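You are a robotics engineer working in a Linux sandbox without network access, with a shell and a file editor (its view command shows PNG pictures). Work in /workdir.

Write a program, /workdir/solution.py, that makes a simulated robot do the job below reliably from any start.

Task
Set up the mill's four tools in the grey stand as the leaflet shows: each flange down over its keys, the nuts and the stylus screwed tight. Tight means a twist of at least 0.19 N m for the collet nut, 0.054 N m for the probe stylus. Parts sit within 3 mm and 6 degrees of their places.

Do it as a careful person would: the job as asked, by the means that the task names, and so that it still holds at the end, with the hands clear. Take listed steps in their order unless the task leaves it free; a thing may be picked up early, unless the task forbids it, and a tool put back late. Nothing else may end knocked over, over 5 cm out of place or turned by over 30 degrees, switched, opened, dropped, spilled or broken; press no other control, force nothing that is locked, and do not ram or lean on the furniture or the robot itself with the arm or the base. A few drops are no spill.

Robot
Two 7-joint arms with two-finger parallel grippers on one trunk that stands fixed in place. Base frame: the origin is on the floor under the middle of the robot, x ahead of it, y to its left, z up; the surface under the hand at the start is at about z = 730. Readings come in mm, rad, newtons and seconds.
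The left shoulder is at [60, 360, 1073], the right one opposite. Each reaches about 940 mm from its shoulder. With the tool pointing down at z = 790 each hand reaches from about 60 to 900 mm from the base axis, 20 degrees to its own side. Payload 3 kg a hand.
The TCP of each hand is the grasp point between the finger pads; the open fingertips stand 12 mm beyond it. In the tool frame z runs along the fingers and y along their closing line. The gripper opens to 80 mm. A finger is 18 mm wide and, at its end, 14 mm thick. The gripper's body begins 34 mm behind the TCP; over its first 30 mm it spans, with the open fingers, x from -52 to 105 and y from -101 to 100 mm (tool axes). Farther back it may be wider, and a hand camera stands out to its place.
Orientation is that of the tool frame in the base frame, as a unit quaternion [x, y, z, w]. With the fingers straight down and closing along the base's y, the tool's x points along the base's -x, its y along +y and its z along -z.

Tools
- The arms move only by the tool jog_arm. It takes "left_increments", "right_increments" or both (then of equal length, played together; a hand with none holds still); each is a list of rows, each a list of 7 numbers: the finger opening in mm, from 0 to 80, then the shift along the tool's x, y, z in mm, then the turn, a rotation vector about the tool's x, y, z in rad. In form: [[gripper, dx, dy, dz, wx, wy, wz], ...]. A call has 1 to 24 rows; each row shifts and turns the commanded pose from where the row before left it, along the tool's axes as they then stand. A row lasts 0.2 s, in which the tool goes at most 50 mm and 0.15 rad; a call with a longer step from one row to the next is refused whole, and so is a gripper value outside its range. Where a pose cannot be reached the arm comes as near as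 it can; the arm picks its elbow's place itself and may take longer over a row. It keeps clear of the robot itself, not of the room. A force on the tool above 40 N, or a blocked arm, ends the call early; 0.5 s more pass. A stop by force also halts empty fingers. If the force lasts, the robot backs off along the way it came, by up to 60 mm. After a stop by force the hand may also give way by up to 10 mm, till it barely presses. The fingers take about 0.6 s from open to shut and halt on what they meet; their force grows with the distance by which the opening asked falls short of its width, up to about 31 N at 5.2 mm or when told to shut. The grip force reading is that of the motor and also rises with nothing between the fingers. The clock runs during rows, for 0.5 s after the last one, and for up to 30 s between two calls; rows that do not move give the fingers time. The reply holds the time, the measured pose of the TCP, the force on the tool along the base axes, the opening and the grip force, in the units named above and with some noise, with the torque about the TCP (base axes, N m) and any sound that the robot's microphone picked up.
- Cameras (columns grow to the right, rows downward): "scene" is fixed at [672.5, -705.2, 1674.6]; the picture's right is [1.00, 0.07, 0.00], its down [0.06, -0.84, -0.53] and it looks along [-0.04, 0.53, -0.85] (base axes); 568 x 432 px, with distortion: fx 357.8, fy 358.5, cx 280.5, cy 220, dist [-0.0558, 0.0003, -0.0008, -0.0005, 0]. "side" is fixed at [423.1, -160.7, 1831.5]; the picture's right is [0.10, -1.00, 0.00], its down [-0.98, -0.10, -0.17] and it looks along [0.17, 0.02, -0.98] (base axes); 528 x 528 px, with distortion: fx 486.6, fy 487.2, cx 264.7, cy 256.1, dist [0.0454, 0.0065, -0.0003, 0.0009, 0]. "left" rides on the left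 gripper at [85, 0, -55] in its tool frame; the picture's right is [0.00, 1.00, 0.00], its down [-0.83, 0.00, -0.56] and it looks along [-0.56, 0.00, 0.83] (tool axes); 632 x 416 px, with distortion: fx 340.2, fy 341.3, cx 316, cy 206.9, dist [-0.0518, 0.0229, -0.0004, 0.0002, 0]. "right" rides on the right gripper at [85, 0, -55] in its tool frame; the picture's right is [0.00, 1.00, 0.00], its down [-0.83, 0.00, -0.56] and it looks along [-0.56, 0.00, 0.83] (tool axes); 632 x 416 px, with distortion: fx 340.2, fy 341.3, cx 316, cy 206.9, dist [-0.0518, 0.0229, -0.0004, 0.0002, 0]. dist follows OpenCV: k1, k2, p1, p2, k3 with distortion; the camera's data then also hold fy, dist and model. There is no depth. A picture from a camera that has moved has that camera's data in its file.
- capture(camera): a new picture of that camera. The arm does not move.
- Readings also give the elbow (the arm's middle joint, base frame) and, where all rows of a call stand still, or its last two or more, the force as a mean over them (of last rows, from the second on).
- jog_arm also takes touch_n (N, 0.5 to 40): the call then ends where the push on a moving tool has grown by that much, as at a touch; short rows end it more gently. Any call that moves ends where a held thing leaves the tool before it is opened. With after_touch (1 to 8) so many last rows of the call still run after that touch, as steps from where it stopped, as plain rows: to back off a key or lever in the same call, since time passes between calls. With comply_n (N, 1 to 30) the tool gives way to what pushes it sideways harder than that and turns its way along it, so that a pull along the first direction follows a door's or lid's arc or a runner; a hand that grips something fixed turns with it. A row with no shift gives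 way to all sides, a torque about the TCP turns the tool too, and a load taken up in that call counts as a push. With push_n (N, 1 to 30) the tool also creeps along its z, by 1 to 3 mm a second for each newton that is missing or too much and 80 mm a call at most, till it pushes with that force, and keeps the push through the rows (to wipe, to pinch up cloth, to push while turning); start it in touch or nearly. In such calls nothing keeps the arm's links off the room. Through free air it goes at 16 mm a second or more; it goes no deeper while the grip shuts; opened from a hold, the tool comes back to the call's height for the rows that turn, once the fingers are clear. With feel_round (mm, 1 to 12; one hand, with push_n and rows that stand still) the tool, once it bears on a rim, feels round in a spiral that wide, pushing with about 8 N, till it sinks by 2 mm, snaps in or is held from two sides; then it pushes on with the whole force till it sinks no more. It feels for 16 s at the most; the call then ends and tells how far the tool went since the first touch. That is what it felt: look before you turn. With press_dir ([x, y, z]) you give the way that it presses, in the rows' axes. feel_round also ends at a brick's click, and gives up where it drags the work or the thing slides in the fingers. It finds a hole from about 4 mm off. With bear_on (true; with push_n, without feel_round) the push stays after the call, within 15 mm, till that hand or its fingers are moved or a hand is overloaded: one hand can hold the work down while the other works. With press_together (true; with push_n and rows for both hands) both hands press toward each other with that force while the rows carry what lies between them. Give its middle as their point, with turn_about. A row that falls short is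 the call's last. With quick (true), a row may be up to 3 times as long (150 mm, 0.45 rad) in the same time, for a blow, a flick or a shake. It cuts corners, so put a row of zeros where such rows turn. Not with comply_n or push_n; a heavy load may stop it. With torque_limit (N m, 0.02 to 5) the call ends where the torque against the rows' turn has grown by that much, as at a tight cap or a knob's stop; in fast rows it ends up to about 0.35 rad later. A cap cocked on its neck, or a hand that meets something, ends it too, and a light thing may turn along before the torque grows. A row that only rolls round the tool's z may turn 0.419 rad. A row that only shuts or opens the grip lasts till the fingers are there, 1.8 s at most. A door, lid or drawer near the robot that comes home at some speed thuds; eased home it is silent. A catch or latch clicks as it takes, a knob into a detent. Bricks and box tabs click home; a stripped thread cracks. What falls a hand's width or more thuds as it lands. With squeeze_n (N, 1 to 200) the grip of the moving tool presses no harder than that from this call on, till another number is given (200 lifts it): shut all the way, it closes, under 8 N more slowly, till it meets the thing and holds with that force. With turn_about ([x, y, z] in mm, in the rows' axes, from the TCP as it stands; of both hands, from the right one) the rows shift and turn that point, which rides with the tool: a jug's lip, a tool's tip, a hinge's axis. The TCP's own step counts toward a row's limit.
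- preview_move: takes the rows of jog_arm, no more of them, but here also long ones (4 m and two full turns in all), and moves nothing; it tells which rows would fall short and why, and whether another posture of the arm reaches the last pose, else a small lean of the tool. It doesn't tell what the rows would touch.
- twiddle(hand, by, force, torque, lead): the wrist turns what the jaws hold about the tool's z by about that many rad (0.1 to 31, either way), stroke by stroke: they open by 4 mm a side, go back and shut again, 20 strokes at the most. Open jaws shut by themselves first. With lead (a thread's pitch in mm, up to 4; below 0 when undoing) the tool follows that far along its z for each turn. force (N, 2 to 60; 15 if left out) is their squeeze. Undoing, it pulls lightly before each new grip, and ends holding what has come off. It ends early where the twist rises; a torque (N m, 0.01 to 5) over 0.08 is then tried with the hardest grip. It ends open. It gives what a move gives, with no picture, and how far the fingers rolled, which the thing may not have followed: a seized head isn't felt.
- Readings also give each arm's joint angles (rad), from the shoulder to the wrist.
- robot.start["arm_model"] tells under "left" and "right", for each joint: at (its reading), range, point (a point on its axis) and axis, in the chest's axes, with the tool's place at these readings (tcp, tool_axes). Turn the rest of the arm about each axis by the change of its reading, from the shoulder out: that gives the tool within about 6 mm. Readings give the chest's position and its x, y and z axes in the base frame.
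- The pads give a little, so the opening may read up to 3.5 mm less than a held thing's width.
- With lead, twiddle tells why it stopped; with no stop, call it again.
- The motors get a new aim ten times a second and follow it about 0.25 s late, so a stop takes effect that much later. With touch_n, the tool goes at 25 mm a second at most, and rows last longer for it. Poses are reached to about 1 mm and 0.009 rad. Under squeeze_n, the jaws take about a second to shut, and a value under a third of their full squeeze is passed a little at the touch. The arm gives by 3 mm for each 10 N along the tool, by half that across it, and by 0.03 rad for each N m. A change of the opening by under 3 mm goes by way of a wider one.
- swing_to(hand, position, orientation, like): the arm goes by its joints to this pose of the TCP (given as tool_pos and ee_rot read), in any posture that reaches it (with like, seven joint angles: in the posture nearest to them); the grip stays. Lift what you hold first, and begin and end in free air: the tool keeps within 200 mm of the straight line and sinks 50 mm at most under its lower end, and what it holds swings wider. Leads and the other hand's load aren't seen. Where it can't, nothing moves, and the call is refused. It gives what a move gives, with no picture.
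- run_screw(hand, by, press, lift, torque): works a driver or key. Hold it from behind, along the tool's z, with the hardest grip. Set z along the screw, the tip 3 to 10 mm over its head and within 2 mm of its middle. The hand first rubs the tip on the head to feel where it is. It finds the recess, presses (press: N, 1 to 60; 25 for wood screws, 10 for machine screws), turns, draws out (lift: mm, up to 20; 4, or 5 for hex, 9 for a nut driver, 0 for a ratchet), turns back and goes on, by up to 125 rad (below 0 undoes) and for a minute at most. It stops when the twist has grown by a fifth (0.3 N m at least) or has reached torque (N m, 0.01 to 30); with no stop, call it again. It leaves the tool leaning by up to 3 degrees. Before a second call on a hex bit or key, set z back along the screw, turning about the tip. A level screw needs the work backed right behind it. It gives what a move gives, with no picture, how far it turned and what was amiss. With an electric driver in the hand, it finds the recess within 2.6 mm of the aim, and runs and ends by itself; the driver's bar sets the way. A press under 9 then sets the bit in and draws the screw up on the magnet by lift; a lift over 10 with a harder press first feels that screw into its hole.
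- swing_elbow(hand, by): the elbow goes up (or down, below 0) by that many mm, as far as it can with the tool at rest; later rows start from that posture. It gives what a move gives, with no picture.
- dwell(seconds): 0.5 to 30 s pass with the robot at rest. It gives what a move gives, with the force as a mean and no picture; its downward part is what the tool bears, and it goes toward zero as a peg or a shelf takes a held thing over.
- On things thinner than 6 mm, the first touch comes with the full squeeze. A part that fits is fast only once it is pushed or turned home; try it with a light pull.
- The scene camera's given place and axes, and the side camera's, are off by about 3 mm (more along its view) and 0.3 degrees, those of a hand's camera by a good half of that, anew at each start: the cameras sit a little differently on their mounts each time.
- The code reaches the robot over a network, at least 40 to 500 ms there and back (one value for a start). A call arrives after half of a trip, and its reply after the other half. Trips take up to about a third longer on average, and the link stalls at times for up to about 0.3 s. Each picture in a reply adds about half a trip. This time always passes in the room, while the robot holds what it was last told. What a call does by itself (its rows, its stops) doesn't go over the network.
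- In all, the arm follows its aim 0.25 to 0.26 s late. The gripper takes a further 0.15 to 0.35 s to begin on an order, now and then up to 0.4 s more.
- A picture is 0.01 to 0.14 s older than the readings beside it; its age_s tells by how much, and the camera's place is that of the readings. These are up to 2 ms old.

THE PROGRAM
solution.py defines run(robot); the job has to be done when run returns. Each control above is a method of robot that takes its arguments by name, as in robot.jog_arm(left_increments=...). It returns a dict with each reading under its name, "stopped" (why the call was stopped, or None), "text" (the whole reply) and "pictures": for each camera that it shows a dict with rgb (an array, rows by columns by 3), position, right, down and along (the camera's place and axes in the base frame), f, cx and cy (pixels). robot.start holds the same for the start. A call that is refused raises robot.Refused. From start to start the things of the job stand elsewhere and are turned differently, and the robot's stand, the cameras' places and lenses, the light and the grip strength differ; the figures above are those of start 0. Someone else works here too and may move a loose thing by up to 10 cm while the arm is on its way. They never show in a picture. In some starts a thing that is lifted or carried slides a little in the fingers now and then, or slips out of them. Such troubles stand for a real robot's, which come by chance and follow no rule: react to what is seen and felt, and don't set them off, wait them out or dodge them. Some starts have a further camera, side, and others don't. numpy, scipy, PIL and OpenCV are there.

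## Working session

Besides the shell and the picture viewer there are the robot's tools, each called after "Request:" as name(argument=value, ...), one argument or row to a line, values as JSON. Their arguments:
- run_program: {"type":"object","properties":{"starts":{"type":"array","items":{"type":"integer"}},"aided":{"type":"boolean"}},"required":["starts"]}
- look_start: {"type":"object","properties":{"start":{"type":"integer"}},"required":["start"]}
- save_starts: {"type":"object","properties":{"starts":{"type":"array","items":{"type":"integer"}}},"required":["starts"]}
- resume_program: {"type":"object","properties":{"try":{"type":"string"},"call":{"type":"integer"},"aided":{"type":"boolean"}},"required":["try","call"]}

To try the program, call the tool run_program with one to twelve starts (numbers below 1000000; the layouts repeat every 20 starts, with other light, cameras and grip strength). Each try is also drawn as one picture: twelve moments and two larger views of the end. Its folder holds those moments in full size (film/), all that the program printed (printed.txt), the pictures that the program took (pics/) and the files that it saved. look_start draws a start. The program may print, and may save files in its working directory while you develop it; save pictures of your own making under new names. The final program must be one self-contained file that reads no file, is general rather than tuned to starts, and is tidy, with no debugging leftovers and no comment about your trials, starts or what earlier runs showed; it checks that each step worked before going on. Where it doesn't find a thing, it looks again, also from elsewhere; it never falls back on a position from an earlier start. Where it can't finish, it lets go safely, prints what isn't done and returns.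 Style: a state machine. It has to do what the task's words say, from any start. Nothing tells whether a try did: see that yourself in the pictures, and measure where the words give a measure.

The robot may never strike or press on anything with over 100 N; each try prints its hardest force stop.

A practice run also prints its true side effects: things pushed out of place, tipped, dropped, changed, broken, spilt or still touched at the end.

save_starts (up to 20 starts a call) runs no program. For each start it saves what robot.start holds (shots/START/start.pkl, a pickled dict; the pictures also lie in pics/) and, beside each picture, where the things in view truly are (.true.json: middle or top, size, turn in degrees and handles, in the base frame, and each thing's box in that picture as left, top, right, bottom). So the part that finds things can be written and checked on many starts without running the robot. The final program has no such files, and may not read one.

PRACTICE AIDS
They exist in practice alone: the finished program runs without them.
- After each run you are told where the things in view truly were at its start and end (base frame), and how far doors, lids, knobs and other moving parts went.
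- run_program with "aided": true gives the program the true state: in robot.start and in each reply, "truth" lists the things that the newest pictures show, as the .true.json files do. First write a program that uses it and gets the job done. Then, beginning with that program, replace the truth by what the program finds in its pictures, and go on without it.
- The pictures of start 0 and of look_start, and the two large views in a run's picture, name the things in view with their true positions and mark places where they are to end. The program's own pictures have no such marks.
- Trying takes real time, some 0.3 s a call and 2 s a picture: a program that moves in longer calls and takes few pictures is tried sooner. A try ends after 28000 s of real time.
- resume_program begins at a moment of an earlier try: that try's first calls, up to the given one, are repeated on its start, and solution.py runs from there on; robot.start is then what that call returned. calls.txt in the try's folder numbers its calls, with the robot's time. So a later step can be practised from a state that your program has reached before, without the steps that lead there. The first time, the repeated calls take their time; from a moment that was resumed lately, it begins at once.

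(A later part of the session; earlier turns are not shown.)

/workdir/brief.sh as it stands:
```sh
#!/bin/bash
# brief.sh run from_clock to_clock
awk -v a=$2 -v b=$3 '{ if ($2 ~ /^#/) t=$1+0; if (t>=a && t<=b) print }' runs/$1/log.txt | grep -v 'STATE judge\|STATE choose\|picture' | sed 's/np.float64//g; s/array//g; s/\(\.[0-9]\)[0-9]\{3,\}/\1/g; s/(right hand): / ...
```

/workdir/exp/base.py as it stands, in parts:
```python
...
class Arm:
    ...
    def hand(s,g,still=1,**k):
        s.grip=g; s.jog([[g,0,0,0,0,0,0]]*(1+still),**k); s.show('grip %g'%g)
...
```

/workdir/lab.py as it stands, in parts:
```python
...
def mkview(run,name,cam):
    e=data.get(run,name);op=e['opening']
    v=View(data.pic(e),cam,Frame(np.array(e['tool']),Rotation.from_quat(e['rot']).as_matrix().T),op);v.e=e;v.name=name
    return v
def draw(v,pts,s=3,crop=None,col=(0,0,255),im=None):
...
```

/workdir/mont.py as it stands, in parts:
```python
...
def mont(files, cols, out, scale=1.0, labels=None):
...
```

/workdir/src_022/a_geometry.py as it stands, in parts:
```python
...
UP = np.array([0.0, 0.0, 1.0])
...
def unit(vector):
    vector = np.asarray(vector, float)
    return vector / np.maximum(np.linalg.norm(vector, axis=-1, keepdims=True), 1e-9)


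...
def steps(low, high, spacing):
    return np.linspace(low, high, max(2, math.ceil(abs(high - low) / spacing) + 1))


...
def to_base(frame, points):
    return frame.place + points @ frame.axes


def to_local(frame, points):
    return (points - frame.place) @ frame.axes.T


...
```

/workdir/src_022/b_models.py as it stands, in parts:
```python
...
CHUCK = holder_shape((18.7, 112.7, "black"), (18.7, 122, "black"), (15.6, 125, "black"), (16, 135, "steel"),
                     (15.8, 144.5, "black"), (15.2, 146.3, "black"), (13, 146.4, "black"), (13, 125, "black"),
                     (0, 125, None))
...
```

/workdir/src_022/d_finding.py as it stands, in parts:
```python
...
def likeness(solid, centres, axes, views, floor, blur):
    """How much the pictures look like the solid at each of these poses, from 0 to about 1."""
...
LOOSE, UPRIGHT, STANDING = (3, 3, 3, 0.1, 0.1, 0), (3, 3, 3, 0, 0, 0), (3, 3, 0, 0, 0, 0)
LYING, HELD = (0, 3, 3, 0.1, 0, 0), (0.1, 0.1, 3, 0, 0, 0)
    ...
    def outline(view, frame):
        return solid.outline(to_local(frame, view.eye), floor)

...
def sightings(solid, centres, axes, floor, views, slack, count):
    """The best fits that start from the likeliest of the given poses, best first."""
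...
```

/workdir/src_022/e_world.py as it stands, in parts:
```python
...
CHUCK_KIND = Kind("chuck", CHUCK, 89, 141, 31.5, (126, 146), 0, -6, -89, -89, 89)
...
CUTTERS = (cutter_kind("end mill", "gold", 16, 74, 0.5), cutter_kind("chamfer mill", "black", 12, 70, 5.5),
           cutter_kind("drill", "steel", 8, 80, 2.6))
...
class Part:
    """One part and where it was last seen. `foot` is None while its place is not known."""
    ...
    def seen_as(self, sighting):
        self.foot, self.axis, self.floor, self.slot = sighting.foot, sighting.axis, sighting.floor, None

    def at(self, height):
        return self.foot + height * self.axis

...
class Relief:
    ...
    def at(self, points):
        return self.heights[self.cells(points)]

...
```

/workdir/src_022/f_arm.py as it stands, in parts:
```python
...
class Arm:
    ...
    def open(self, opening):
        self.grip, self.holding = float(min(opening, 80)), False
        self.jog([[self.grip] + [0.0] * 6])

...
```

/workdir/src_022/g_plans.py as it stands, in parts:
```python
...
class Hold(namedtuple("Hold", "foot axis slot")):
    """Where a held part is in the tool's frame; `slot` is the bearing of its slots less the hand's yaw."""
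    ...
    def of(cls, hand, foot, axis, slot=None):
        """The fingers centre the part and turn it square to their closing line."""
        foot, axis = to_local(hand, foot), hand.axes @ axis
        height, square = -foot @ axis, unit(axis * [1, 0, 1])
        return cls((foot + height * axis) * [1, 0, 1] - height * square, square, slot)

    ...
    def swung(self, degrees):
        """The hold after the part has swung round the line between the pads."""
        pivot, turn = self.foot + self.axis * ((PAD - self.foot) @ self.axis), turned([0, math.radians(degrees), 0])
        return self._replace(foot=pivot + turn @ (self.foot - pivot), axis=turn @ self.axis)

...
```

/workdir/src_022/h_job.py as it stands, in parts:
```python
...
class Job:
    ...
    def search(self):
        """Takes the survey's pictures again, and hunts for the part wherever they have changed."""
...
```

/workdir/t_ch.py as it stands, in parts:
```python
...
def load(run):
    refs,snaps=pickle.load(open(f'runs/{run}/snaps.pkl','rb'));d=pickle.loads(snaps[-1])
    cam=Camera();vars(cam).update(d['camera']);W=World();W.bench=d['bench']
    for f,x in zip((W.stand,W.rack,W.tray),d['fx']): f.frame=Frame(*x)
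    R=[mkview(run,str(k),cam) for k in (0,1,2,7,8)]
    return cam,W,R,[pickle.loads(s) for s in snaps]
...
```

```bash
cd /workdir && ./brief.sh 022_start47 455 580 230 | head -40; echo; ./brief.sh 022_start47 671 800 200 XXXX | head -90
```

```text
 SEEN judge 0.60 centre [518.8 -79.2 737.8] foot z 737.8 tilt 90.0 bearing 84 slot None 
 466.9 #233 STATE grasp ('end mill', 0) att 6
 GRIP Pose(place=([518.7, -76.4, 748.6]), yaw=(92.3), pitch=(-35.0), roll=(0.0)) op 22.0 merit -1.7 hold Hold(foot=([26.4, 0. , 31.6]), axis=([-0.8, -0. , -0.6]), slot=None) Landing(yaw=(-19.9), last_yaw=(-19.9), short=(9.3)) 
 476.5 #238 8 {'touch_n': 6} [505. -77.5 760.6] yaw -268 p -35 F [-0.5, -0.1, 1.8] Tz 0.03 op 21.6 j7 -0.408 ['stopped in row 3 TOUCH
 TROUBLE Trouble('the fingers met something')
 476.5 #238 STATE recover ('end mill', 0) att 6
 484.8 #242 0 {'hand': 'right', 'position': [500, -300, 1100], 'orientation': [0, 1, 0, 0], 'like': [0.1, -0.3, 0.1, 2.45, 0.03, 1.0, 0.2]} [ 499.9 -300.7 1100.3] yaw 0 p -0 F [0.2, -0.1, -0.4] Tz -0.03 op 80.0 j7 0.129 
 484.8 #242 STATE locate ('end mill', 0) att 7
 SEEN judge 0.60 centre [522.3 -79.4 737.8] foot z 737.8 tilt 90.0 bearing 84 slot None 
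 491.3 #246 STATE grasp ('end mill', 0) att 8
 GRIP Pose(place=([521.3, -85.8, 746.7]), yaw=(76.2), pitch=(30.0), roll=(0.0)) op 22.0 merit -6.9 hold Hold(foot=([30.9, -0. , -7.5]), axis=([-0.9, 0. , 0.5]), slot=None) None Pose(place=([ 515.9, -230.7, 746.7]), yaw=(-0.7), pit
 503.7 #251 9 {'touch_n': 6} [508.7 -85.6 760.6] yaw 76 p 30 F [0.1, 0.5, 0.6] Tz 0.01 op 21.8 j7 0.691 ['stopped in row 3 TOUCH
 TROUBLE Trouble('the fingers met something')
 503.7 #251 STATE recover ('end mill', 0) att 8
 509.3 #254 11 [507.3 -85.9 952.6] yaw 76 p 30 F [-0.4, -0.1, -0.2] Tz 0.01 op 80.1 j7 1.934 ['right hand out of reach, approached as far as the arm can: row 8 (row 8: joint 5, 6 at its end (1 is at the sh']
 510.4 #255 5 [504.5 -90.3 960.2] yaw 76 p 31 F [0.1, -0.5, 0.0] Tz 0.0 op 80.1 j7 1.909 ['right hand out of reach, approached as far as the arm can: row 1 (row 1: joint 5, 6 at its end (1 is at the sh']
 515.3 #256 0 {'hand': 'right', 'position': [500, -300, 1100], 'orientation': [0, 1, 0, 0], 'like': [0.1, -0.3, 0.1, 2.45, 0.03, 1.0, 0.2]} [ 499.7 -299.7 1100. ] yaw 0 p -0 F [-0.1, 0.4, -0.6] Tz -0.01 op 80.1 j7 0.131 
 515.3 #256 STATE search ('end mill', 0) att 9
 cpu search 12.9
 LEADS None [(0.6, ([525.9, -78.7, 736.4]), 74), (0.6, ([525.9, -79.7, 737.5]), 83), (0.39, ([528.7, 161.6, 834.2]), 81), (0.38, ([528.9, 157.9, 843.8]), 85), (0.38, ([665.4, 172.1, 837.3]), 77)]
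 cpu search 12.9
 533.0 #266 STATE follow_lead ('end mill', 0) att 12
 533.0 #266 STATE locate ('end mill', 0) att 12
 SEEN judge 0.61 centre [525.9 -80.3 737.8] foot z 737.4 tilt 89.4 bearing 84 slot None 
 553.8 #270 STATE grasp ('end mill', 0) att 13
 GRIP Pose(place=([524.7, -82.4, 745.4]), yaw=(60.0), pitch=(30.0), roll=0.0) op 80 merit 7.8 hold Hold(foot=([ 33.7, -0. , -10.2]), axis=([-0.9, 0. , 0.5]), slot=None) None Pose(place=([ 519.9, -230.7, 745.4]), yaw=(-0.7), pitch=
 569.5 #276 STATE lift ('end mill', 0) att 13
 570.9 #277 STATE set_down ('end mill', 0) att 13
 579.6 #281 STATE locate ('end mill', 0) att 13

 671.2 #330 10 [ 668.9 -145.9 984.1] yaw -71 p 0 F [0.2, -0.7, -0.3] Tz 0.05 op 79.9 j7 1.262 
 SEEN judge 0.41 centre [ 670.2 -147.8 894.8] foot z 859.8 tilt 0.0 bearing 0 slot None 
 671.2 #331 STATE locate ('drill', 2) att 0
 676.0 #332 10 [ 666.7 -531.8 856.5] yaw -76 p -0 F [0.7, -0.2, 0.2] Tz -0.03 op 79.9 j7 0.606 
 679.7 #334 10 [ 664. -533.7 856.6] yaw -3 p 0 F [0.2, 0.1, -0.8] Tz -0.04 op 79.9 j7 -0.545 
 SEEN judge 0.36 centre [ 667.1 -533.7 773.8] foot z 733.8 tilt 0.0 bearing 0 slot None 
 679.7 #335 STATE grasp ('drill', 2) att 1
 GRIP Pose(place=([ 667.1, -533.7, 803.8]), yaw=(20.0), pitch=(0.0), roll=(0.0)) op 25 merit -0.0 hold Hold(foot=([ 0., 0., 70.]), axis=([ 0., 0., -1.]), slot=None) Landing(yaw=(-4.4), last_yaw=(-4.4)
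 684.2 #337 3 [ 665.8 -533.5 843.6] yaw 20 p 0 F [0.8, 0.5, 0.3] Tz 0.0 op 25.3 j7 -0.93 
 685.6 #338 3 {'touch_n': 6} [ 665.9 -533.1 828.8] yaw 20 p 0 F [0.8, -0.7, -0.5] Tz -0.02 op 25.3 j7 -0.939 
 686.7 #339 1 [ 666.6 -533.5 828.7] yaw 20 p 0 F [0.5, -0.1, -0.2] Tz -0.02 op 25.3 j7 -0.939 
 689.2 #340 8 {'touch_n': 6} [ 667.4 -534. 802.1] yaw 20 p 0 F [-0.1, 0.6, -0.2] Tz -0.01 op 25.3 j7 -0.953 
 695.6 #341 3 [ 667.4 -533.9 802.3] yaw 20 p 0 F [-0.1, 0.3, -0.4] Tz -0.01 op 7.5 j7 -0.953 
 695.6 #341 STATE lift ('drill', 2) att 1
 697.7 #342 6 {'touch_n': 22} [ 667.2 -534. 829.7] yaw 20 p 0 F [0.5, -0.3, -0.9] Tz -0.01 op 7.5 j7 -0.934 
 697.7 #342 STATE carry ('drill', 2) att 1
 702.9 #343 20 [ 523.8 -229.1 813.3] yaw -4 p -0 F [0.1, 0.0, -0.7] Tz -0.03 op 7.5 j7 -0.019 
 706.3 #344 12 [ 671.3 -231.2 981. ] yaw -4 p 0 F [0.5, 0.3, -0.5] Tz 0.0 op 7.5 j7 0.075 
 706.3 #344 STATE insert ('drill', 2) att 1
 707.6 #345 2 {'touch_n': 5} [ 670.9 -231.5 973.5] yaw -4 p 0 F [0.7, 0.5, 0.0] Tz 0.0 op 7.5 j7 0.072 
 708.7 #346 1 [ 670.8 -230.1 973.2] yaw -4 p 0 F [0.0, -0.4, -1.5] Tz -0.01 op 7.5 j7 0.073 
 710.0 #347 2 {'touch_n': 5} [ 670.4 -230.3 967. ] yaw -4 p 0 F [0.1, 0.5, -0.8] Tz -0.01 op 7.5 j7 0.068 
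 711.0 #348 1 [ 670.4 -230.3 967.1] yaw -4 p 0 F [-0.5, 0.5, -0.2] Tz 0.01 op 7.5 j7 0.068 
 712.1 #349 1 [ 669.6 -229.4 966.9] yaw -4 p 0 F [0.9, -0.5, 0.1] Tz 0.03 op 7.5 j7 0.07 
 715.6 #350 13 {'touch_n': 4} [ 669.5 -230. 928.3] yaw -4 p 0 F [-0.3, -0.4, -0.7] Tz -0.03 op 7.5 j7 0.042 ['stopped in row 13 TOUCH
 entered True [ 670. -230.4 823.8] height 36.0
 716.9 #351 1 [ 669.4 -230. 928.3] yaw -4 p 0 F [-0.8, -0.2, 1.3] Tz -0.03 op 24.8 j7 0.042 
 718.2 #352 2 [ 668. -230.5 962.5] yaw -4 p 0 F [0.0, 0.5, -0.8] Tz -0.02 op 24.8 j7 0.073 
 718.2 #352 STATE locate ('drill', 2) att 1
 720.5 #353 2 [ 666.7 -230.5 990.3] yaw -4 p -0 F [0.9, -0.1, -0.2] Tz 0.0 op 79.8 j7 0.096 
 724.2 #355 10 [ 668.7 -232. 991.3] yaw 69 p 0 F [0.1, 1.8, -0.2] Tz 0.0 op 79.8 j7 -1.119 
 SEEN judge 0.34 centre [ 667.5 -229.8 908.8] foot z 868.8 tilt 0.0 bearing 0 slot None 
 724.2 #356 STATE grasp ('drill', 2) att 2
 GRIP Pose(place=([ 667.5, -229.8, 938.8]), yaw=(20.0), pitch=(0.0), roll=(0.0)) op 25 merit -0.0 hold Hold(foot=([ 0., 0., 70.]), axis=([ 0., 0., -1.]), slot=None) Landing(yaw=(-4.4), last_yaw=(-4.4)
 728.5 #358 7 [ 666.3 -229.8 978.6] yaw 20 p 0 F [-1.0, 0.5, 0.0] Tz -0.01 op 24.9 j7 -0.316 
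 730.2 #359 3 {'touch_n': 6} [ 666.2 -229.9 964.6] yaw 20 p 0 F [0.2, -0.4, 0.8] Tz 0.01 op 24.9 j7 -0.33 
 731.2 #360 1 [ 667.4 -230.2 964.1] yaw 20 p 0 F [0.9, 0.8, 0.7] Tz 0.02 op 24.9 j7 -0.332 
 733.7 #361 8 {'touch_n': 6} [ 667.9 -229.4 938.4] yaw 20 p 0 F [0.1, -0.3, 0.5] Tz -0.01 op 24.9 j7 -0.349 
 740.2 #362 3 [ 667.8 -229.5 938.5] yaw 20 p -0 F [1.2, -0.7, 0.0] Tz 0.01 op 7.2 j7 -0.342 
 740.2 #362 STATE lift ('drill', 2) att 2
 742.6 #363 7 {'touch_n': 22} [ 667.7 -229.9 971.3] yaw 20 p -0 F [0.0, -0.9, -0.2] Tz 0.03 op 7.2 j7 -0.316 
 742.6 #363 STATE carry ('drill', 2) att 2
 744.7 #364 5 [ 669.7 -230.4 981.4] yaw -4 p -0 F [0.7, -0.1, -0.5] Tz 0.01 op 7.2 j7 0.08 
 744.7 #364 STATE insert ('drill', 2) att 2
 746.0 #365 2 {'touch_n': 5} [ 669.9 -230.2 973.9] yaw -4 p -0 F [-0.1, 0.8, -0.2] Tz 0.0 op 7.2 j7 0.075 
 747.1 #366 1 [ 670. -230.2 975.1] yaw -5 p -0 F [-0.4, -0.8, 0.6] Tz -0.01 op 7.2 j7 0.084 
 748.5 #367 2 {'touch_n': 5} [ 670.1 -230.1 968. ] yaw -5 p -0 F [-1.3, -0.2, -0.8] Tz 0.02 op 7.2 j7 0.079 
 749.6 #368 1 [ 670.1 -230.1 968.1] yaw -5 p -0 F [-0.4, -0.8, -0.8] Tz -0.02 op 7.1 j7 0.079 
 750.7 #369 1 [ 671.1 -230.6 969.1] yaw -5 p -0 F [-0.8, 0.2, -1.0] Tz -0.02 op 7.1 j7 0.077 
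 753.7 #370 13 {'touch_n': 4} [ 670.2 -230. 938.3] yaw -5 p -0 F [0.3, 0.1, 0.6] Tz -0.03 op 7.1 j7 0.058 ['stopped in row 11 TOUCH
 HELD [ 0. 0. 69.7] pitch 0.0 foot [ 670. -230.1 868.6] centre [ 669.9 -230. 908.6] 
 entered True [ 670. -230.4 823.8] height 44.8
 755.8 #372 1 [ 670.1 -230. 938.3] yaw -4 p -0 F [-0.4, 0.2, -0.3] Tz -0.03 op 25.0 j7 0.049 
 757.0 #373 1 [ 670.4 -231.2 963.6] yaw -4 p -0 F [0.4, 0.7, -0.2] Tz -0.04 op 25.0 j7 0.07 
 757.0 #373 STATE locate ('drill', 2) att 2
 759.0 #374 2 [ 668.6 -230.7 992.1] yaw -4 p -0 F [-0.1, -0.7, 0.1] Tz 0.0 op 80.2 j7 0.098 
 762.6 #376 10 [ 669.9 -232.2 991.3] yaw 69 p -0 F [0.3, 0.2, -0.4] Tz 0.01 op 80.2 j7 -1.124 
 SEEN judge 0.32 centre [ 667.9 -229.8 910.7] foot z 870.7 tilt 0.0 bearing 0 slot None 
 762.6 #377 STATE grasp ('drill', 2) att 3
 GRIP Pose(place=([ 667.9, -229.8, 940.7]), yaw=(10.0), pitch=(0.0), roll=(0.0)) op 25 merit -0.1 hold Hold(foot=([ 0., 0., 70.]), axis=([ 0., 0., -1.]), slot=None) Landing(yaw=(-4.4), last_yaw=(-4.4)
 767.6 #379 8 [ 667.6 -230. 981.4] yaw 10 p -0 F [-0.2, 0.6, -0.3] Tz -0.05 op 24.6 j7 -0.141 
 769.1 #380 3 {'touch_n': 6} [ 667.2 -230.3 966.6] yaw 10 p -0 F [0.2, -0.1, 0.0] Tz 0.0 op 24.6 j7 -0.155 
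 770.2 #381 1 [ 667.7 -229.3 965.8] yaw 10 p 0 F [0.1, 0.0, 0.0] Tz -0.02 op 24.6 j7 -0.161 
 772.7 #382 8 {'touch_n': 6} [ 668. -230. 940.1] yaw 10 p 0 F [0.8, -0.4, 0.0] Tz -0.01 op 24.6 j7 -0.18 
 779.1 #383 3 [ 668. -229.9 940.2] yaw 10 p 0 F [0.6, -1.0, 0.7] Tz 0.0 op 7.5 j7 -0.18 
 779.1 #383 STATE lift ('drill', 2) att 3
 782.4 #384 7 {'touch_n': 22} [ 668.4 -230.1 972.2] yaw 10 p 0 F [0.7, -0.1, 0.2] Tz -0.02 op 0.0 j7 -0.152 ['stopped in row 7 the held thing left the tool; the commanded pose is now the measured one'
 783.5 #385 1 [ 668.4 -230.1 972.2] yaw 10 p 0 F [0.5, -0.8, 0.7] Tz -0.02 op 0.0 j7 -0.152 
 TROUBLE Dropped('it slipped out of the fingers')
 783.5 #385 STATE recover ('drill', 2) att 3
 785.0 #386 1 [ 668.4 -230.1 972.2] yaw 10 p 0 F [0.8, -0.5, -0.6] Tz -0.01 op 10.0 j7 -0.152 
 786.2 #387 1 [ 668.2 -230.2 981.2] yaw 10 p 0 F [0.0, 0.8, 0.4] Tz -0.06 op 10.0 j7 -0.145 
 788.9 #388 4 [ 667.9 -229.6 1058.9] yaw 10 p 0 F [-0.5, 1.0, 1.1] Tz -0.01 op 80.1 j7 -0.089 
 791.1 #389 0 {'hand': 'right', 'position': [500, -300, 1100], 'orientation': [0, 1, 0, 0], 'like': [0.1, -0.3, 0.1, 2.45, 0.03, 1.0, 0.2]} [ 499.8 -299.7 1100.1] yaw -0 p 0 F [0.0, 0.6, 0.6] Tz 0.03 
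 791.1 #389 STATE locate ('drill', 2) att 4
 793.2 #390 5 [ 666.1 -229.6 988.8] yaw -4 p -0 F [-0.3, -0.2, -1.0] Tz -0.01 op 80.1 j7 0.3 
 796.7 #392 10 [ 669.2 -231.9 989. ] yaw 69 p -0 F [-0.8, -0.3, -0.8] Tz 0.01 op 80.1 j7 -0.946 
 SEEN judge 0.35 centre [ 669.8 -230.2 899.8] foot z 859.8 tilt 0.0 bearing 0 slot None 
 796.7 #393 STATE locate ('nut', 0) att 0
```

```bash
cd /workdir && cat t_ch.py lab.py mont.py | head -80; grep -n "picture" runs/022_start47/log.txt | awk '$2>715 && $2<800' ; grep -n "picture" runs/022_start41/log.txt | awk '$2>215 && $2<240'; ls runs/022_start47/pics | head -5
```

```text
from lab import *
import pickle,sys
def load(run):
    refs,snaps=pickle.load(open(f'runs/{run}/snaps.pkl','rb'));d=pickle.loads(snaps[-1])
    cam=Camera();vars(cam).update(d['camera']);W=World();W.bench=d['bench']
    for f,x in zip((W.stand,W.rack,W.tray),d['fx']): f.frame=Frame(*x)
    R=[mkview(run,str(k),cam) for k in (0,1,2,7,8)]
    return cam,W,R,[pickle.loads(s) for s in snaps]
if __name__=='__main__':
    run=sys.argv[1];cam,W,R,S=load(run);first=int(sys.argv[2]) if len(sys.argv)>2 else pickle.load(open(f'runs/{run}/drops.pkl','rb'))[5]['refs']
    ims=[]
    for k,r in enumerate(R[:4]):
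        v=mkview(run,str(first+k),cam);m=changes(v,r,750)
        a=np.ascontiguousarray(v.rgb[::-1,::-1,::-1]);b=a.copy();b[m[::-1,::-1]>0]=(255,0,255);ims+=[a,b]
    mont(ims,2,'v/ch.png',1.0)
import glob,json,cv2,numpy as np,data
from mont import mont
np.set_printoptions(suppress=True,linewidth=220,precision=2)
for f in sorted(glob.glob('/workdir/src/[a-z]_*.py')): exec(compile(open(f).read(),f,'exec'))
def mkview(run,name,cam):
    e=data.get(run,name);op=e['opening']
    v=View(data.pic(e),cam,Frame(np.array(e['tool']),Rotation.from_quat(e['rot']).as_matrix().T),op);v.e=e;v.name=name
    return v
def draw(v,pts,s=3,crop=None,col=(0,0,255),im=None):
    if im is None:
        im=np.ascontiguousarray(v.rgb[:,:,::-1]).copy();im[v.clear==0]//=2
        im=cv2.resize(im,None,fx=s,fy=s,interpolation=cv2.INTER_CUBIC)
    uv=v.project(pts)
    for u,w in (uv+0.5)*s-0.5: cv2.circle(im,(int(u*16),int(w*16)),12,col,-1,cv2.LINE_AA,4)
    if crop:
        c=((uv.min(0)+uv.max(0))/2*s).astype(int);im=cv2.copyMakeBorder(im,crop,crop,crop,crop,0)
        c=np.clip(c,0,[632*s,416*s])+crop;im=im[c[1]-crop:c[1]+crop,c[0]-crop:c[0]+crop]
    return np.ascontiguousarray(im[::-1,::-1])
import sys, cv2, numpy as np
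def mont(files, cols, out, scale=1.0, labels=None):
    ims=[cv2.imread(f) if isinstance(f,str) else f for f in files]
    ims=[cv2.resize(i,None,fx=scale,fy=scale,interpolation=cv2.INTER_CUBIC if scale>1 else cv2.INTER_AREA) for i in ims]
    h=max(i.shape[0] for i in ims); w=max(i.shape[1] for i in ims)
    rows=(len(ims)+cols-1)//cols
    M=np.zeros((rows*h,cols*w,3),np.uint8)
    for k,i in enumerate(ims):
        r,c=divmod(k,cols); M[r*h:r*h+i.shape[0],c*w:c*w+i.shape[1]]=i
        if labels: cv2.putText(M,str(labels[k]),(c*w+4,r*h+16),cv2.FONT_HERSHEY_SIMPLEX,0.5,(0,255,255),1)
    cv2.imwrite(out,M)
import pickle
def P(run,name): return pickle.load(open(f'runs/{run}/{name}.pkl','rb'))
def I(run,name,rot=True):
    im=P(run,name)['rgb'][:,:,::-1]
    return np.ascontiguousarray(im[::-1,::-1] if rot else im)
513:    720.5 #354 picture 66
515:    724.2 #356 picture 67
536:    753.7 #371 picture 68
543:    759.0 #375 picture 69
545:    762.6 #377 picture 70
566:    793.2 #391 picture 71
568:    796.7 #393 picture 72
164:    227.4 #114 picture 26
174:    234.8 #122 picture 27
000_left.json
000_left.png
000_right.json
000_right.png
000_scene.json
```

```bash
cd /workdir && cat > /tmp/v1.py <<'EOF'
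from t_ch import *
run='022_start47';cam,W,R,S=load(run)
ims=[]
for k in (66,67,69,70):
    v=mkview(run,str(k),cam)
    for foot in ([670.1,-230.3,859.8],[667.5,-229.8,868.8]):
        p=Part(CUTTERS[2]);p.foot=np.array(foot);p.floor=34
        print(k,foot,likeness(p.solid,p.at(40)[None],UP,[v],34,0.7))
        ims.append(draw(v,p.outline(v.eye)[::3],4,crop=240))
mont(ims,4,'v/a.png',0.75)
run='022_start41';cam,W,R,S=load(run)
ims=[]
for k in (26,27):
    v=mkview(run,str(k),cam)
    h=Hold(np.array([23,0,135.2]),unit([-0.1736,0,-0.985]),None)
    for sw in (0,-6,6):
        g=h.swung(sw);p=Part(CHUCK_KIND);p.foot=to_base(v.hand,g.foot);p.axis=g.axis@v.hand.axes
        print(k,sw,g.foot,likeness(p.solid,p.at(73)[None],p.axis,[v],-1,0.7))
        ims.append(draw(v,p.outline(v.eye)[::3],2,crop=240))
mont(ims,3,'v/b.png',1)
EOF
PYTHONPATH=. python /tmp/v1.py
```

```text
Traceback (most recent call last):
  File "/tmp/v1.py", line 1, in <module>
    from t_ch import *
  File "/workdir/t_ch.py", line 1, in <module>
    from lab import *
  File "/workdir/lab.py", line 1, in <module>
    import glob,json,cv2,numpy as np,data
ModuleNotFoundError: No module named 'cv2'
```

View /workdir/v/a.png

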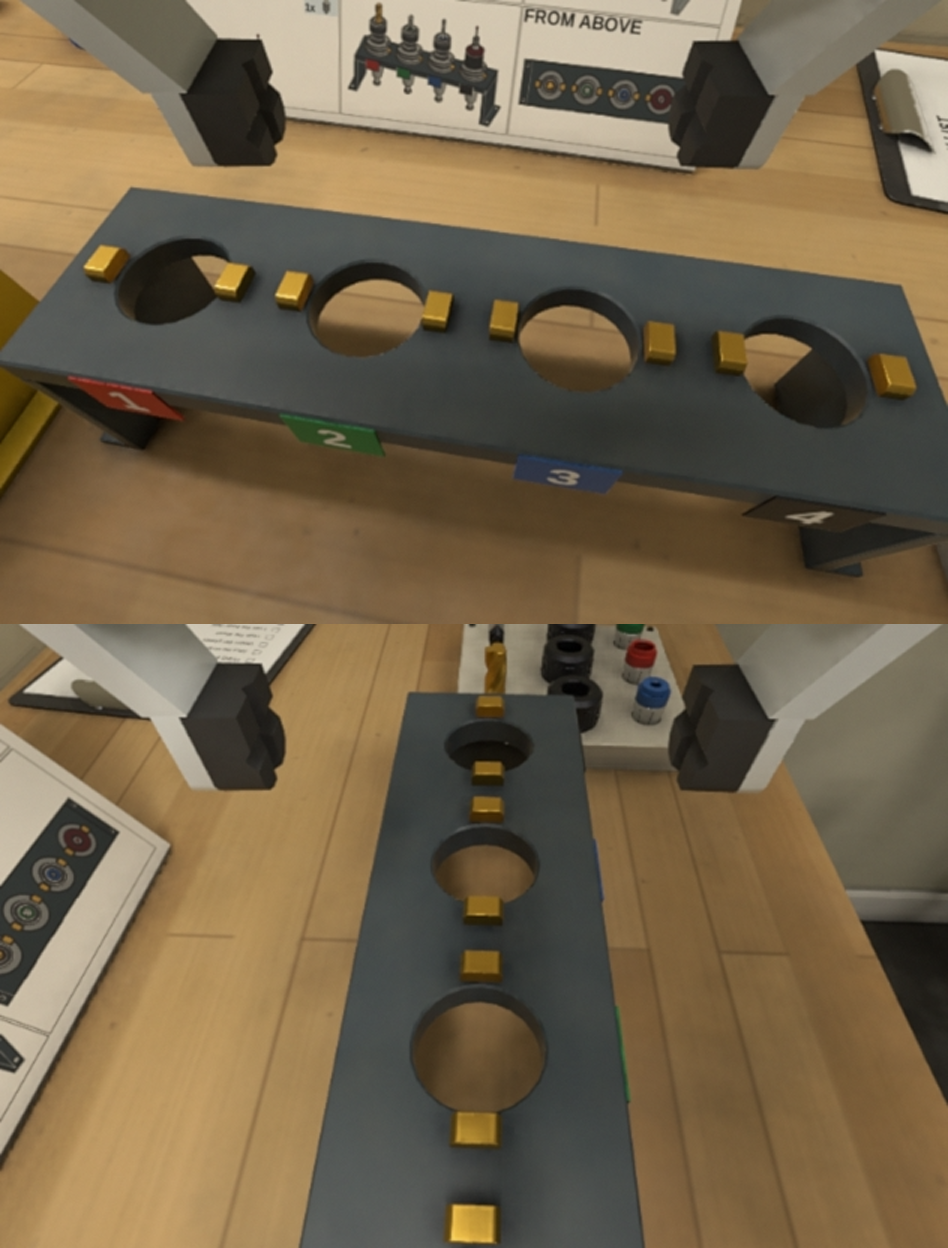

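View /workdir/v/b.png

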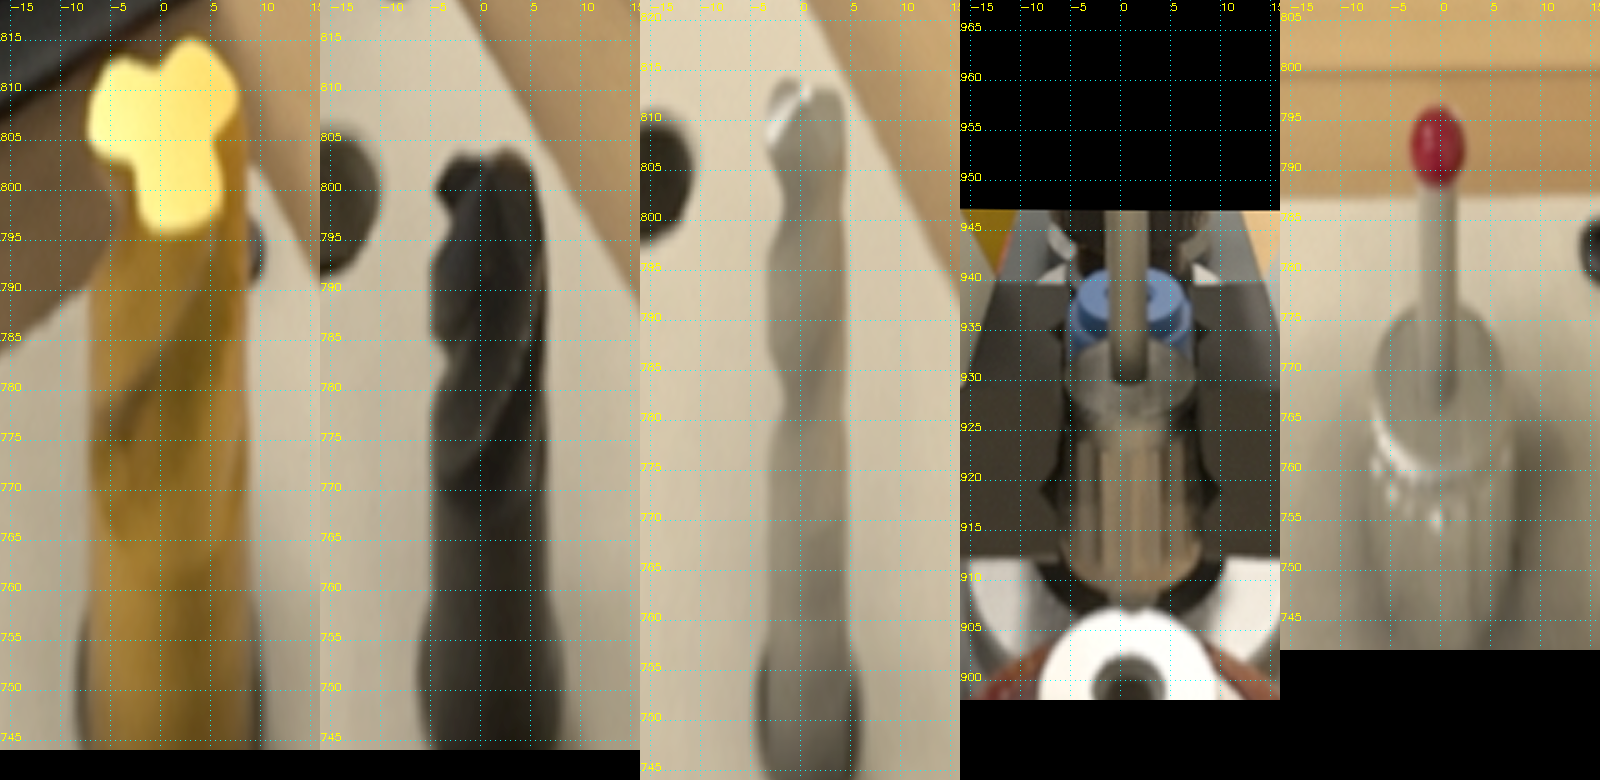

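```bash
cd /workdir && echo $PYTHONPATH; PYTHONPATH=.:$PYTHONPATH python /tmp/v1.py
```

```text
66 [670.1, -230.3, 859.8] [0.36]
66 [667.5, -229.8, 868.8] [0.34]
67 [670.1, -230.3, 859.8] [0.24]
67 [667.5, -229.8, 868.8] [0.3]
69 [670.1, -230.3, 859.8] [0.33]
69 [667.5, -229.8, 868.8] [0.21]
70 [670.1, -230.3, 859.8] [0.26]
70 [667.5, -229.8, 868.8] [0.36]
26 0 [ 23.    0.  135.2] [0.06]
26 -6 [  9.06   0.   136.91] [0.08]
26 6 [ 36.69   0.   132.04] [0.1]
27 0 [ 23.    0.  135.2] [0.06]
27 -6 [  9.06   0.   136.91] [0.07]
27 6 [ 36.69   0.   132.04] [0.06]
```

View /workdir/v/a.png

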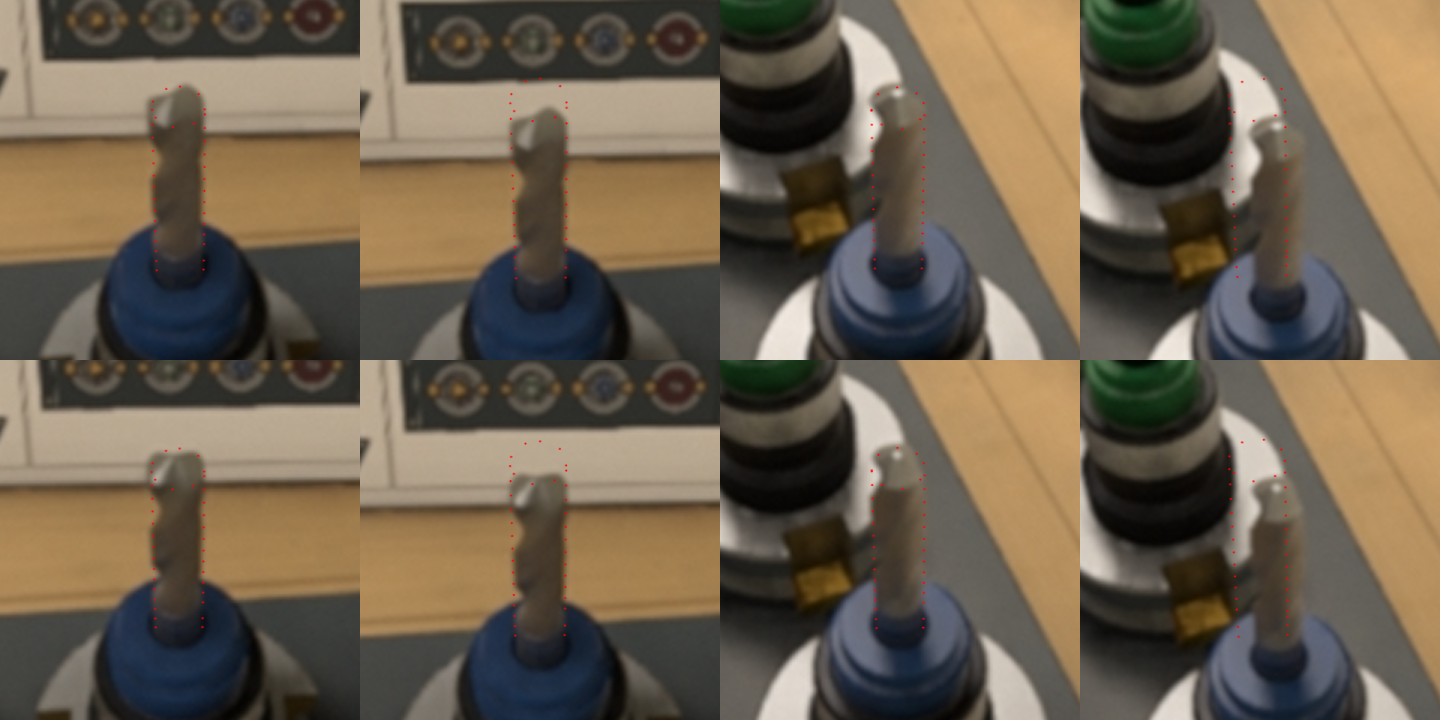

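View /workdir/v/b.png

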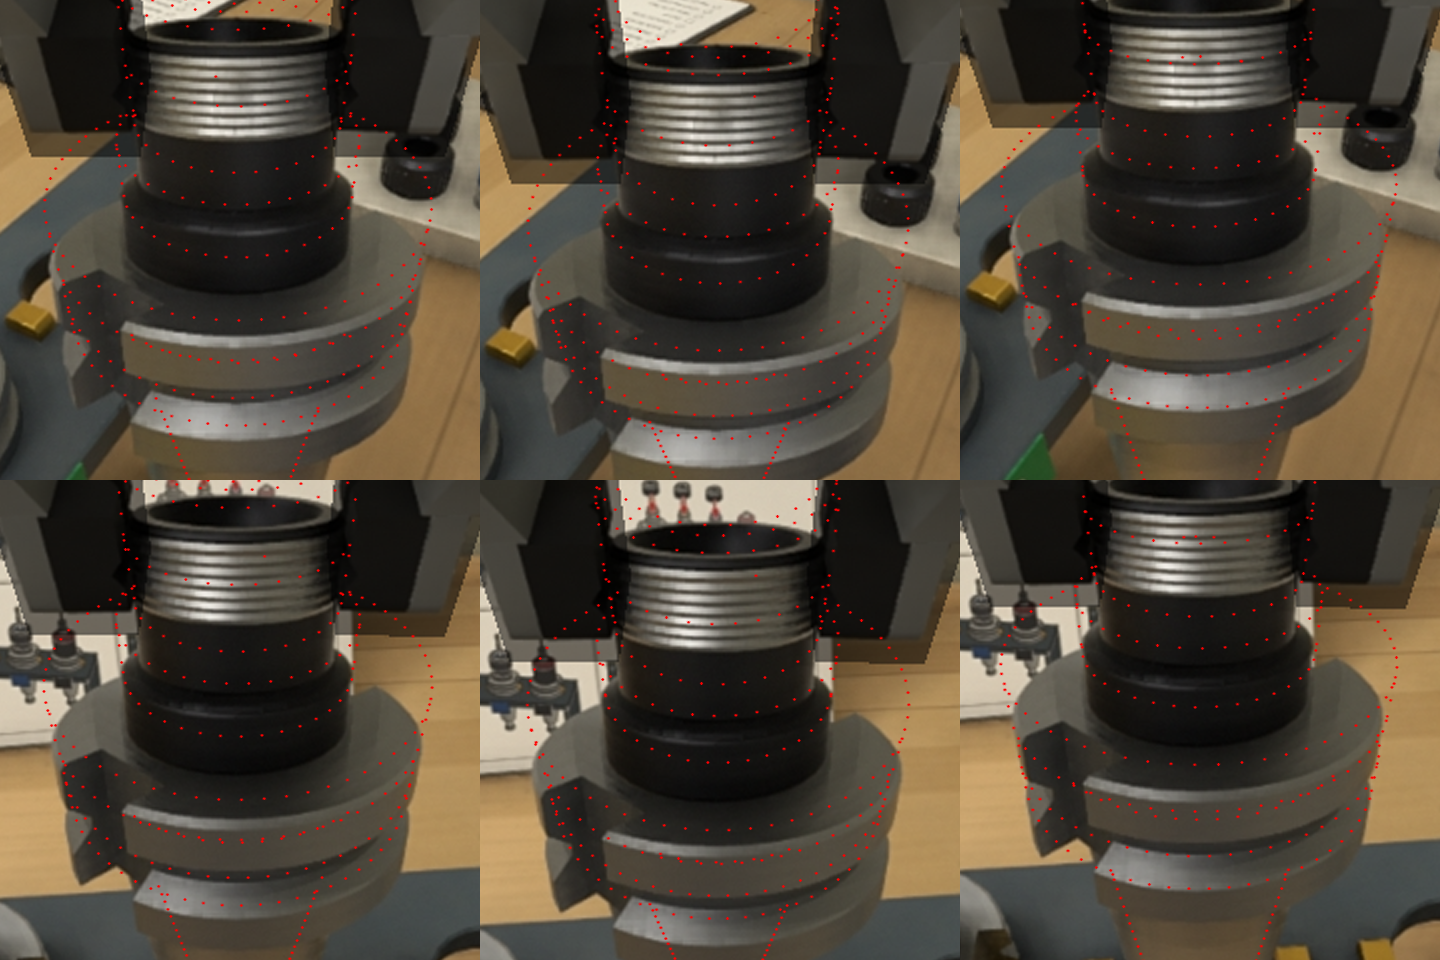

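```bash
cd /workdir && cat > /tmp/s1.py <<'EOF'
import re,glob,collections
D=collections.defaultdict(list)
for d in sorted(glob.glob('runs/022_*')):
    who=None
    for l in open(d+'/log.txt'):
        m=re.search(r"STATE locate \('(.*)', (\d)\)",l)
        if m: who=m.group(1)
        m=re.search(r'SEEN judge ([\d.]+) centre \[\s*(\S+)\s+(\S+)\s+(\S+)\s*\]',l)
        if m:
            x,y,z=map(float,m.groups()[1:]);w='stand' if abs(x-670)<5 and -330<y<-50 else 'home' if y<-420 or y>60 else 'loose'
            D[who,w].append(float(m.group(1)))
for k in sorted(D): print(k,len(D[k]),' '.join('%.2f'%v for v in sorted(D[k])[:12]))
EOF
python /tmp/s1.py
cat > /tmp/v2.py <<'EOF'
from t_ch import *
import time
run='022_start41';cam,W,R,S=load(run)
ims=[]
for k in (26,27):
    view=mkview(run,str(k),cam);solid=CHUCK
    h=Hold(np.array([23,0,135.2]),unit([-0.1736,0,-0.985]),None)
    holds, slides = [h.swung(s) for s in steps(-75,75,1.5)], solid.length / 2 + steps(-16, 4, 0.5)[:, None]
    centres = np.concatenate([to_base(view.hand, hold.foot + slides * hold.axis) for hold in holds])
    axes = np.repeat([hold.axis @ view.hand.axes for hold in holds], len(slides), 0)
    for slack in (HELD,LOOSE):
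        s=sightings(solid, centres, axes, -1, [view], slack, 2)[0];g=Hold.of(view.hand,s.foot,s.axis)
        print(k,slack,round(s.score,2),to_local(view.hand,s.foot),view.hand.axes@s.axis,g.foot,g.pitch)
        p=Part(CHUCK_KIND);p.seen_as(s);ims.append(draw(view,p.outline(view.eye)[::2],2,crop=330))
mont(ims,2,'v/b.png',0.8)
EOF
python /tmp/v2.py
```

```text
('blue collet', 'home') 10 0.50 0.54 0.57 0.58 0.60 0.61 0.62 0.66 0.67 0.68
('blue collet', 'stand') 10 0.62 0.63 0.64 0.65 0.66 0.66 0.67 0.67 0.68 0.68
('chamfer mill', 'home') 10 0.59 0.60 0.60 0.61 0.61 0.61 0.62 0.63 0.63 0.64
('chamfer mill', 'loose') 3 0.56 0.64 0.76
('chamfer mill', 'stand') 10 0.37 0.39 0.40 0.41 0.41 0.42 0.42 0.43 0.44 0.45
('chuck', 'home') 30 0.53 0.53 0.54 0.54 0.54 0.54 0.55 0.55 0.55 0.55 0.55 0.55
('chuck', 'loose') 1 0.42
('chuck', 'stand') 31 0.60 0.61 0.62 0.62 0.63 0.64 0.64 0.64 0.64 0.64 0.65 0.65
('drill', 'home') 10 0.32 0.35 0.36 0.39 0.40 0.44 0.44 0.44 0.44 0.49
('drill', 'stand') 12 0.32 0.34 0.34 0.34 0.35 0.35 0.36 0.37 0.37 0.38 0.38 0.39
('end mill', 'home') 10 0.44 0.49 0.49 0.49 0.49 0.49 0.50 0.51 0.51 0.52
('end mill', 'loose') 4 0.60 0.60 0.61 0.61
('end mill', 'stand') 10 0.38 0.40 0.41 0.41 0.42 0.42 0.43 0.43 0.44 0.45
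('green collet', 'home') 10 0.51 0.55 0.57 0.57 0.59 0.62 0.62 0.63 0.66 0.70
('green collet', 'loose') 2 0.50 0.50
('green collet', 'stand') 10 0.60 0.63 0.63 0.64 0.64 0.65 0.66 0.66 0.66 0.67
('nut', 'home') 30 0.52 0.53 0.53 0.54 0.55 0.56 0.56 0.57 0.57 0.57 0.58 0.59
('nut', 'loose') 1 0.41
('nut', 'stand') 30 0.32 0.34 0.34 0.36 0.36 0.36 0.36 0.37 0.37 0.37 0.37 0.38
('probe', 'home') 10 0.45 0.48 0.48 0.49 0.50 0.50 0.50 0.51 0.52 0.53
('probe', 'loose') 11 0.50 0.55 0.55 0.55 0.56 0.56 0.56 0.57 0.57 0.57 0.60
('probe', 'stand') 9 0.32 0.62 0.62 0.64 0.64 0.65 0.65 0.67 0.67
('red collet', 'home') 10 0.59 0.61 0.61 0.64 0.66 0.67 0.68 0.69 0.70 0.70
('red collet', 'loose') 1 0.41
('red collet', 'stand') 11 0.66 0.68 0.68 0.69 0.70 0.70 0.70 0.70 0.71 0.71 0.71
('stylus', 'home') 9 0.38 0.41 0.43 0.44 0.45 0.45 0.48 0.52 0.53
('stylus', 'loose') 1 0.39
('stylus', 'stand') 9 0.47 0.48 0.50 0.50 0.51 0.51 0.54 0.57 0.58
26 (0.1, 0.1, 3, 0, 0, 0) 0.3 [ 52.07   0.05 143.22] [-0.35  0.   -0.94] [ 52.07   0.   143.22] 20.49536967282672
26 (3, 3, 3, 0.1, 0.1, 0) 0.31 [ 52.02   0.63 143.61] [-0.35 -0.01 -0.93] [ 52.02   0.   143.61] 20.769677163078192
27 (0.1, 0.1, 3, 0, 0, 0) 0.21 [ 49.7   -0.01 136.83] [-0.35 -0.   -0.94] [ 49.7    0.   136.83] 20.495369672826723
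27 (3, 3, 3, 0.1, 0.1, 0) 0.39 [ 48.8    0.05 138.81] [-0.37  0.   -0.93] [ 48.8    0.   138.81] 21.59537800820134
```

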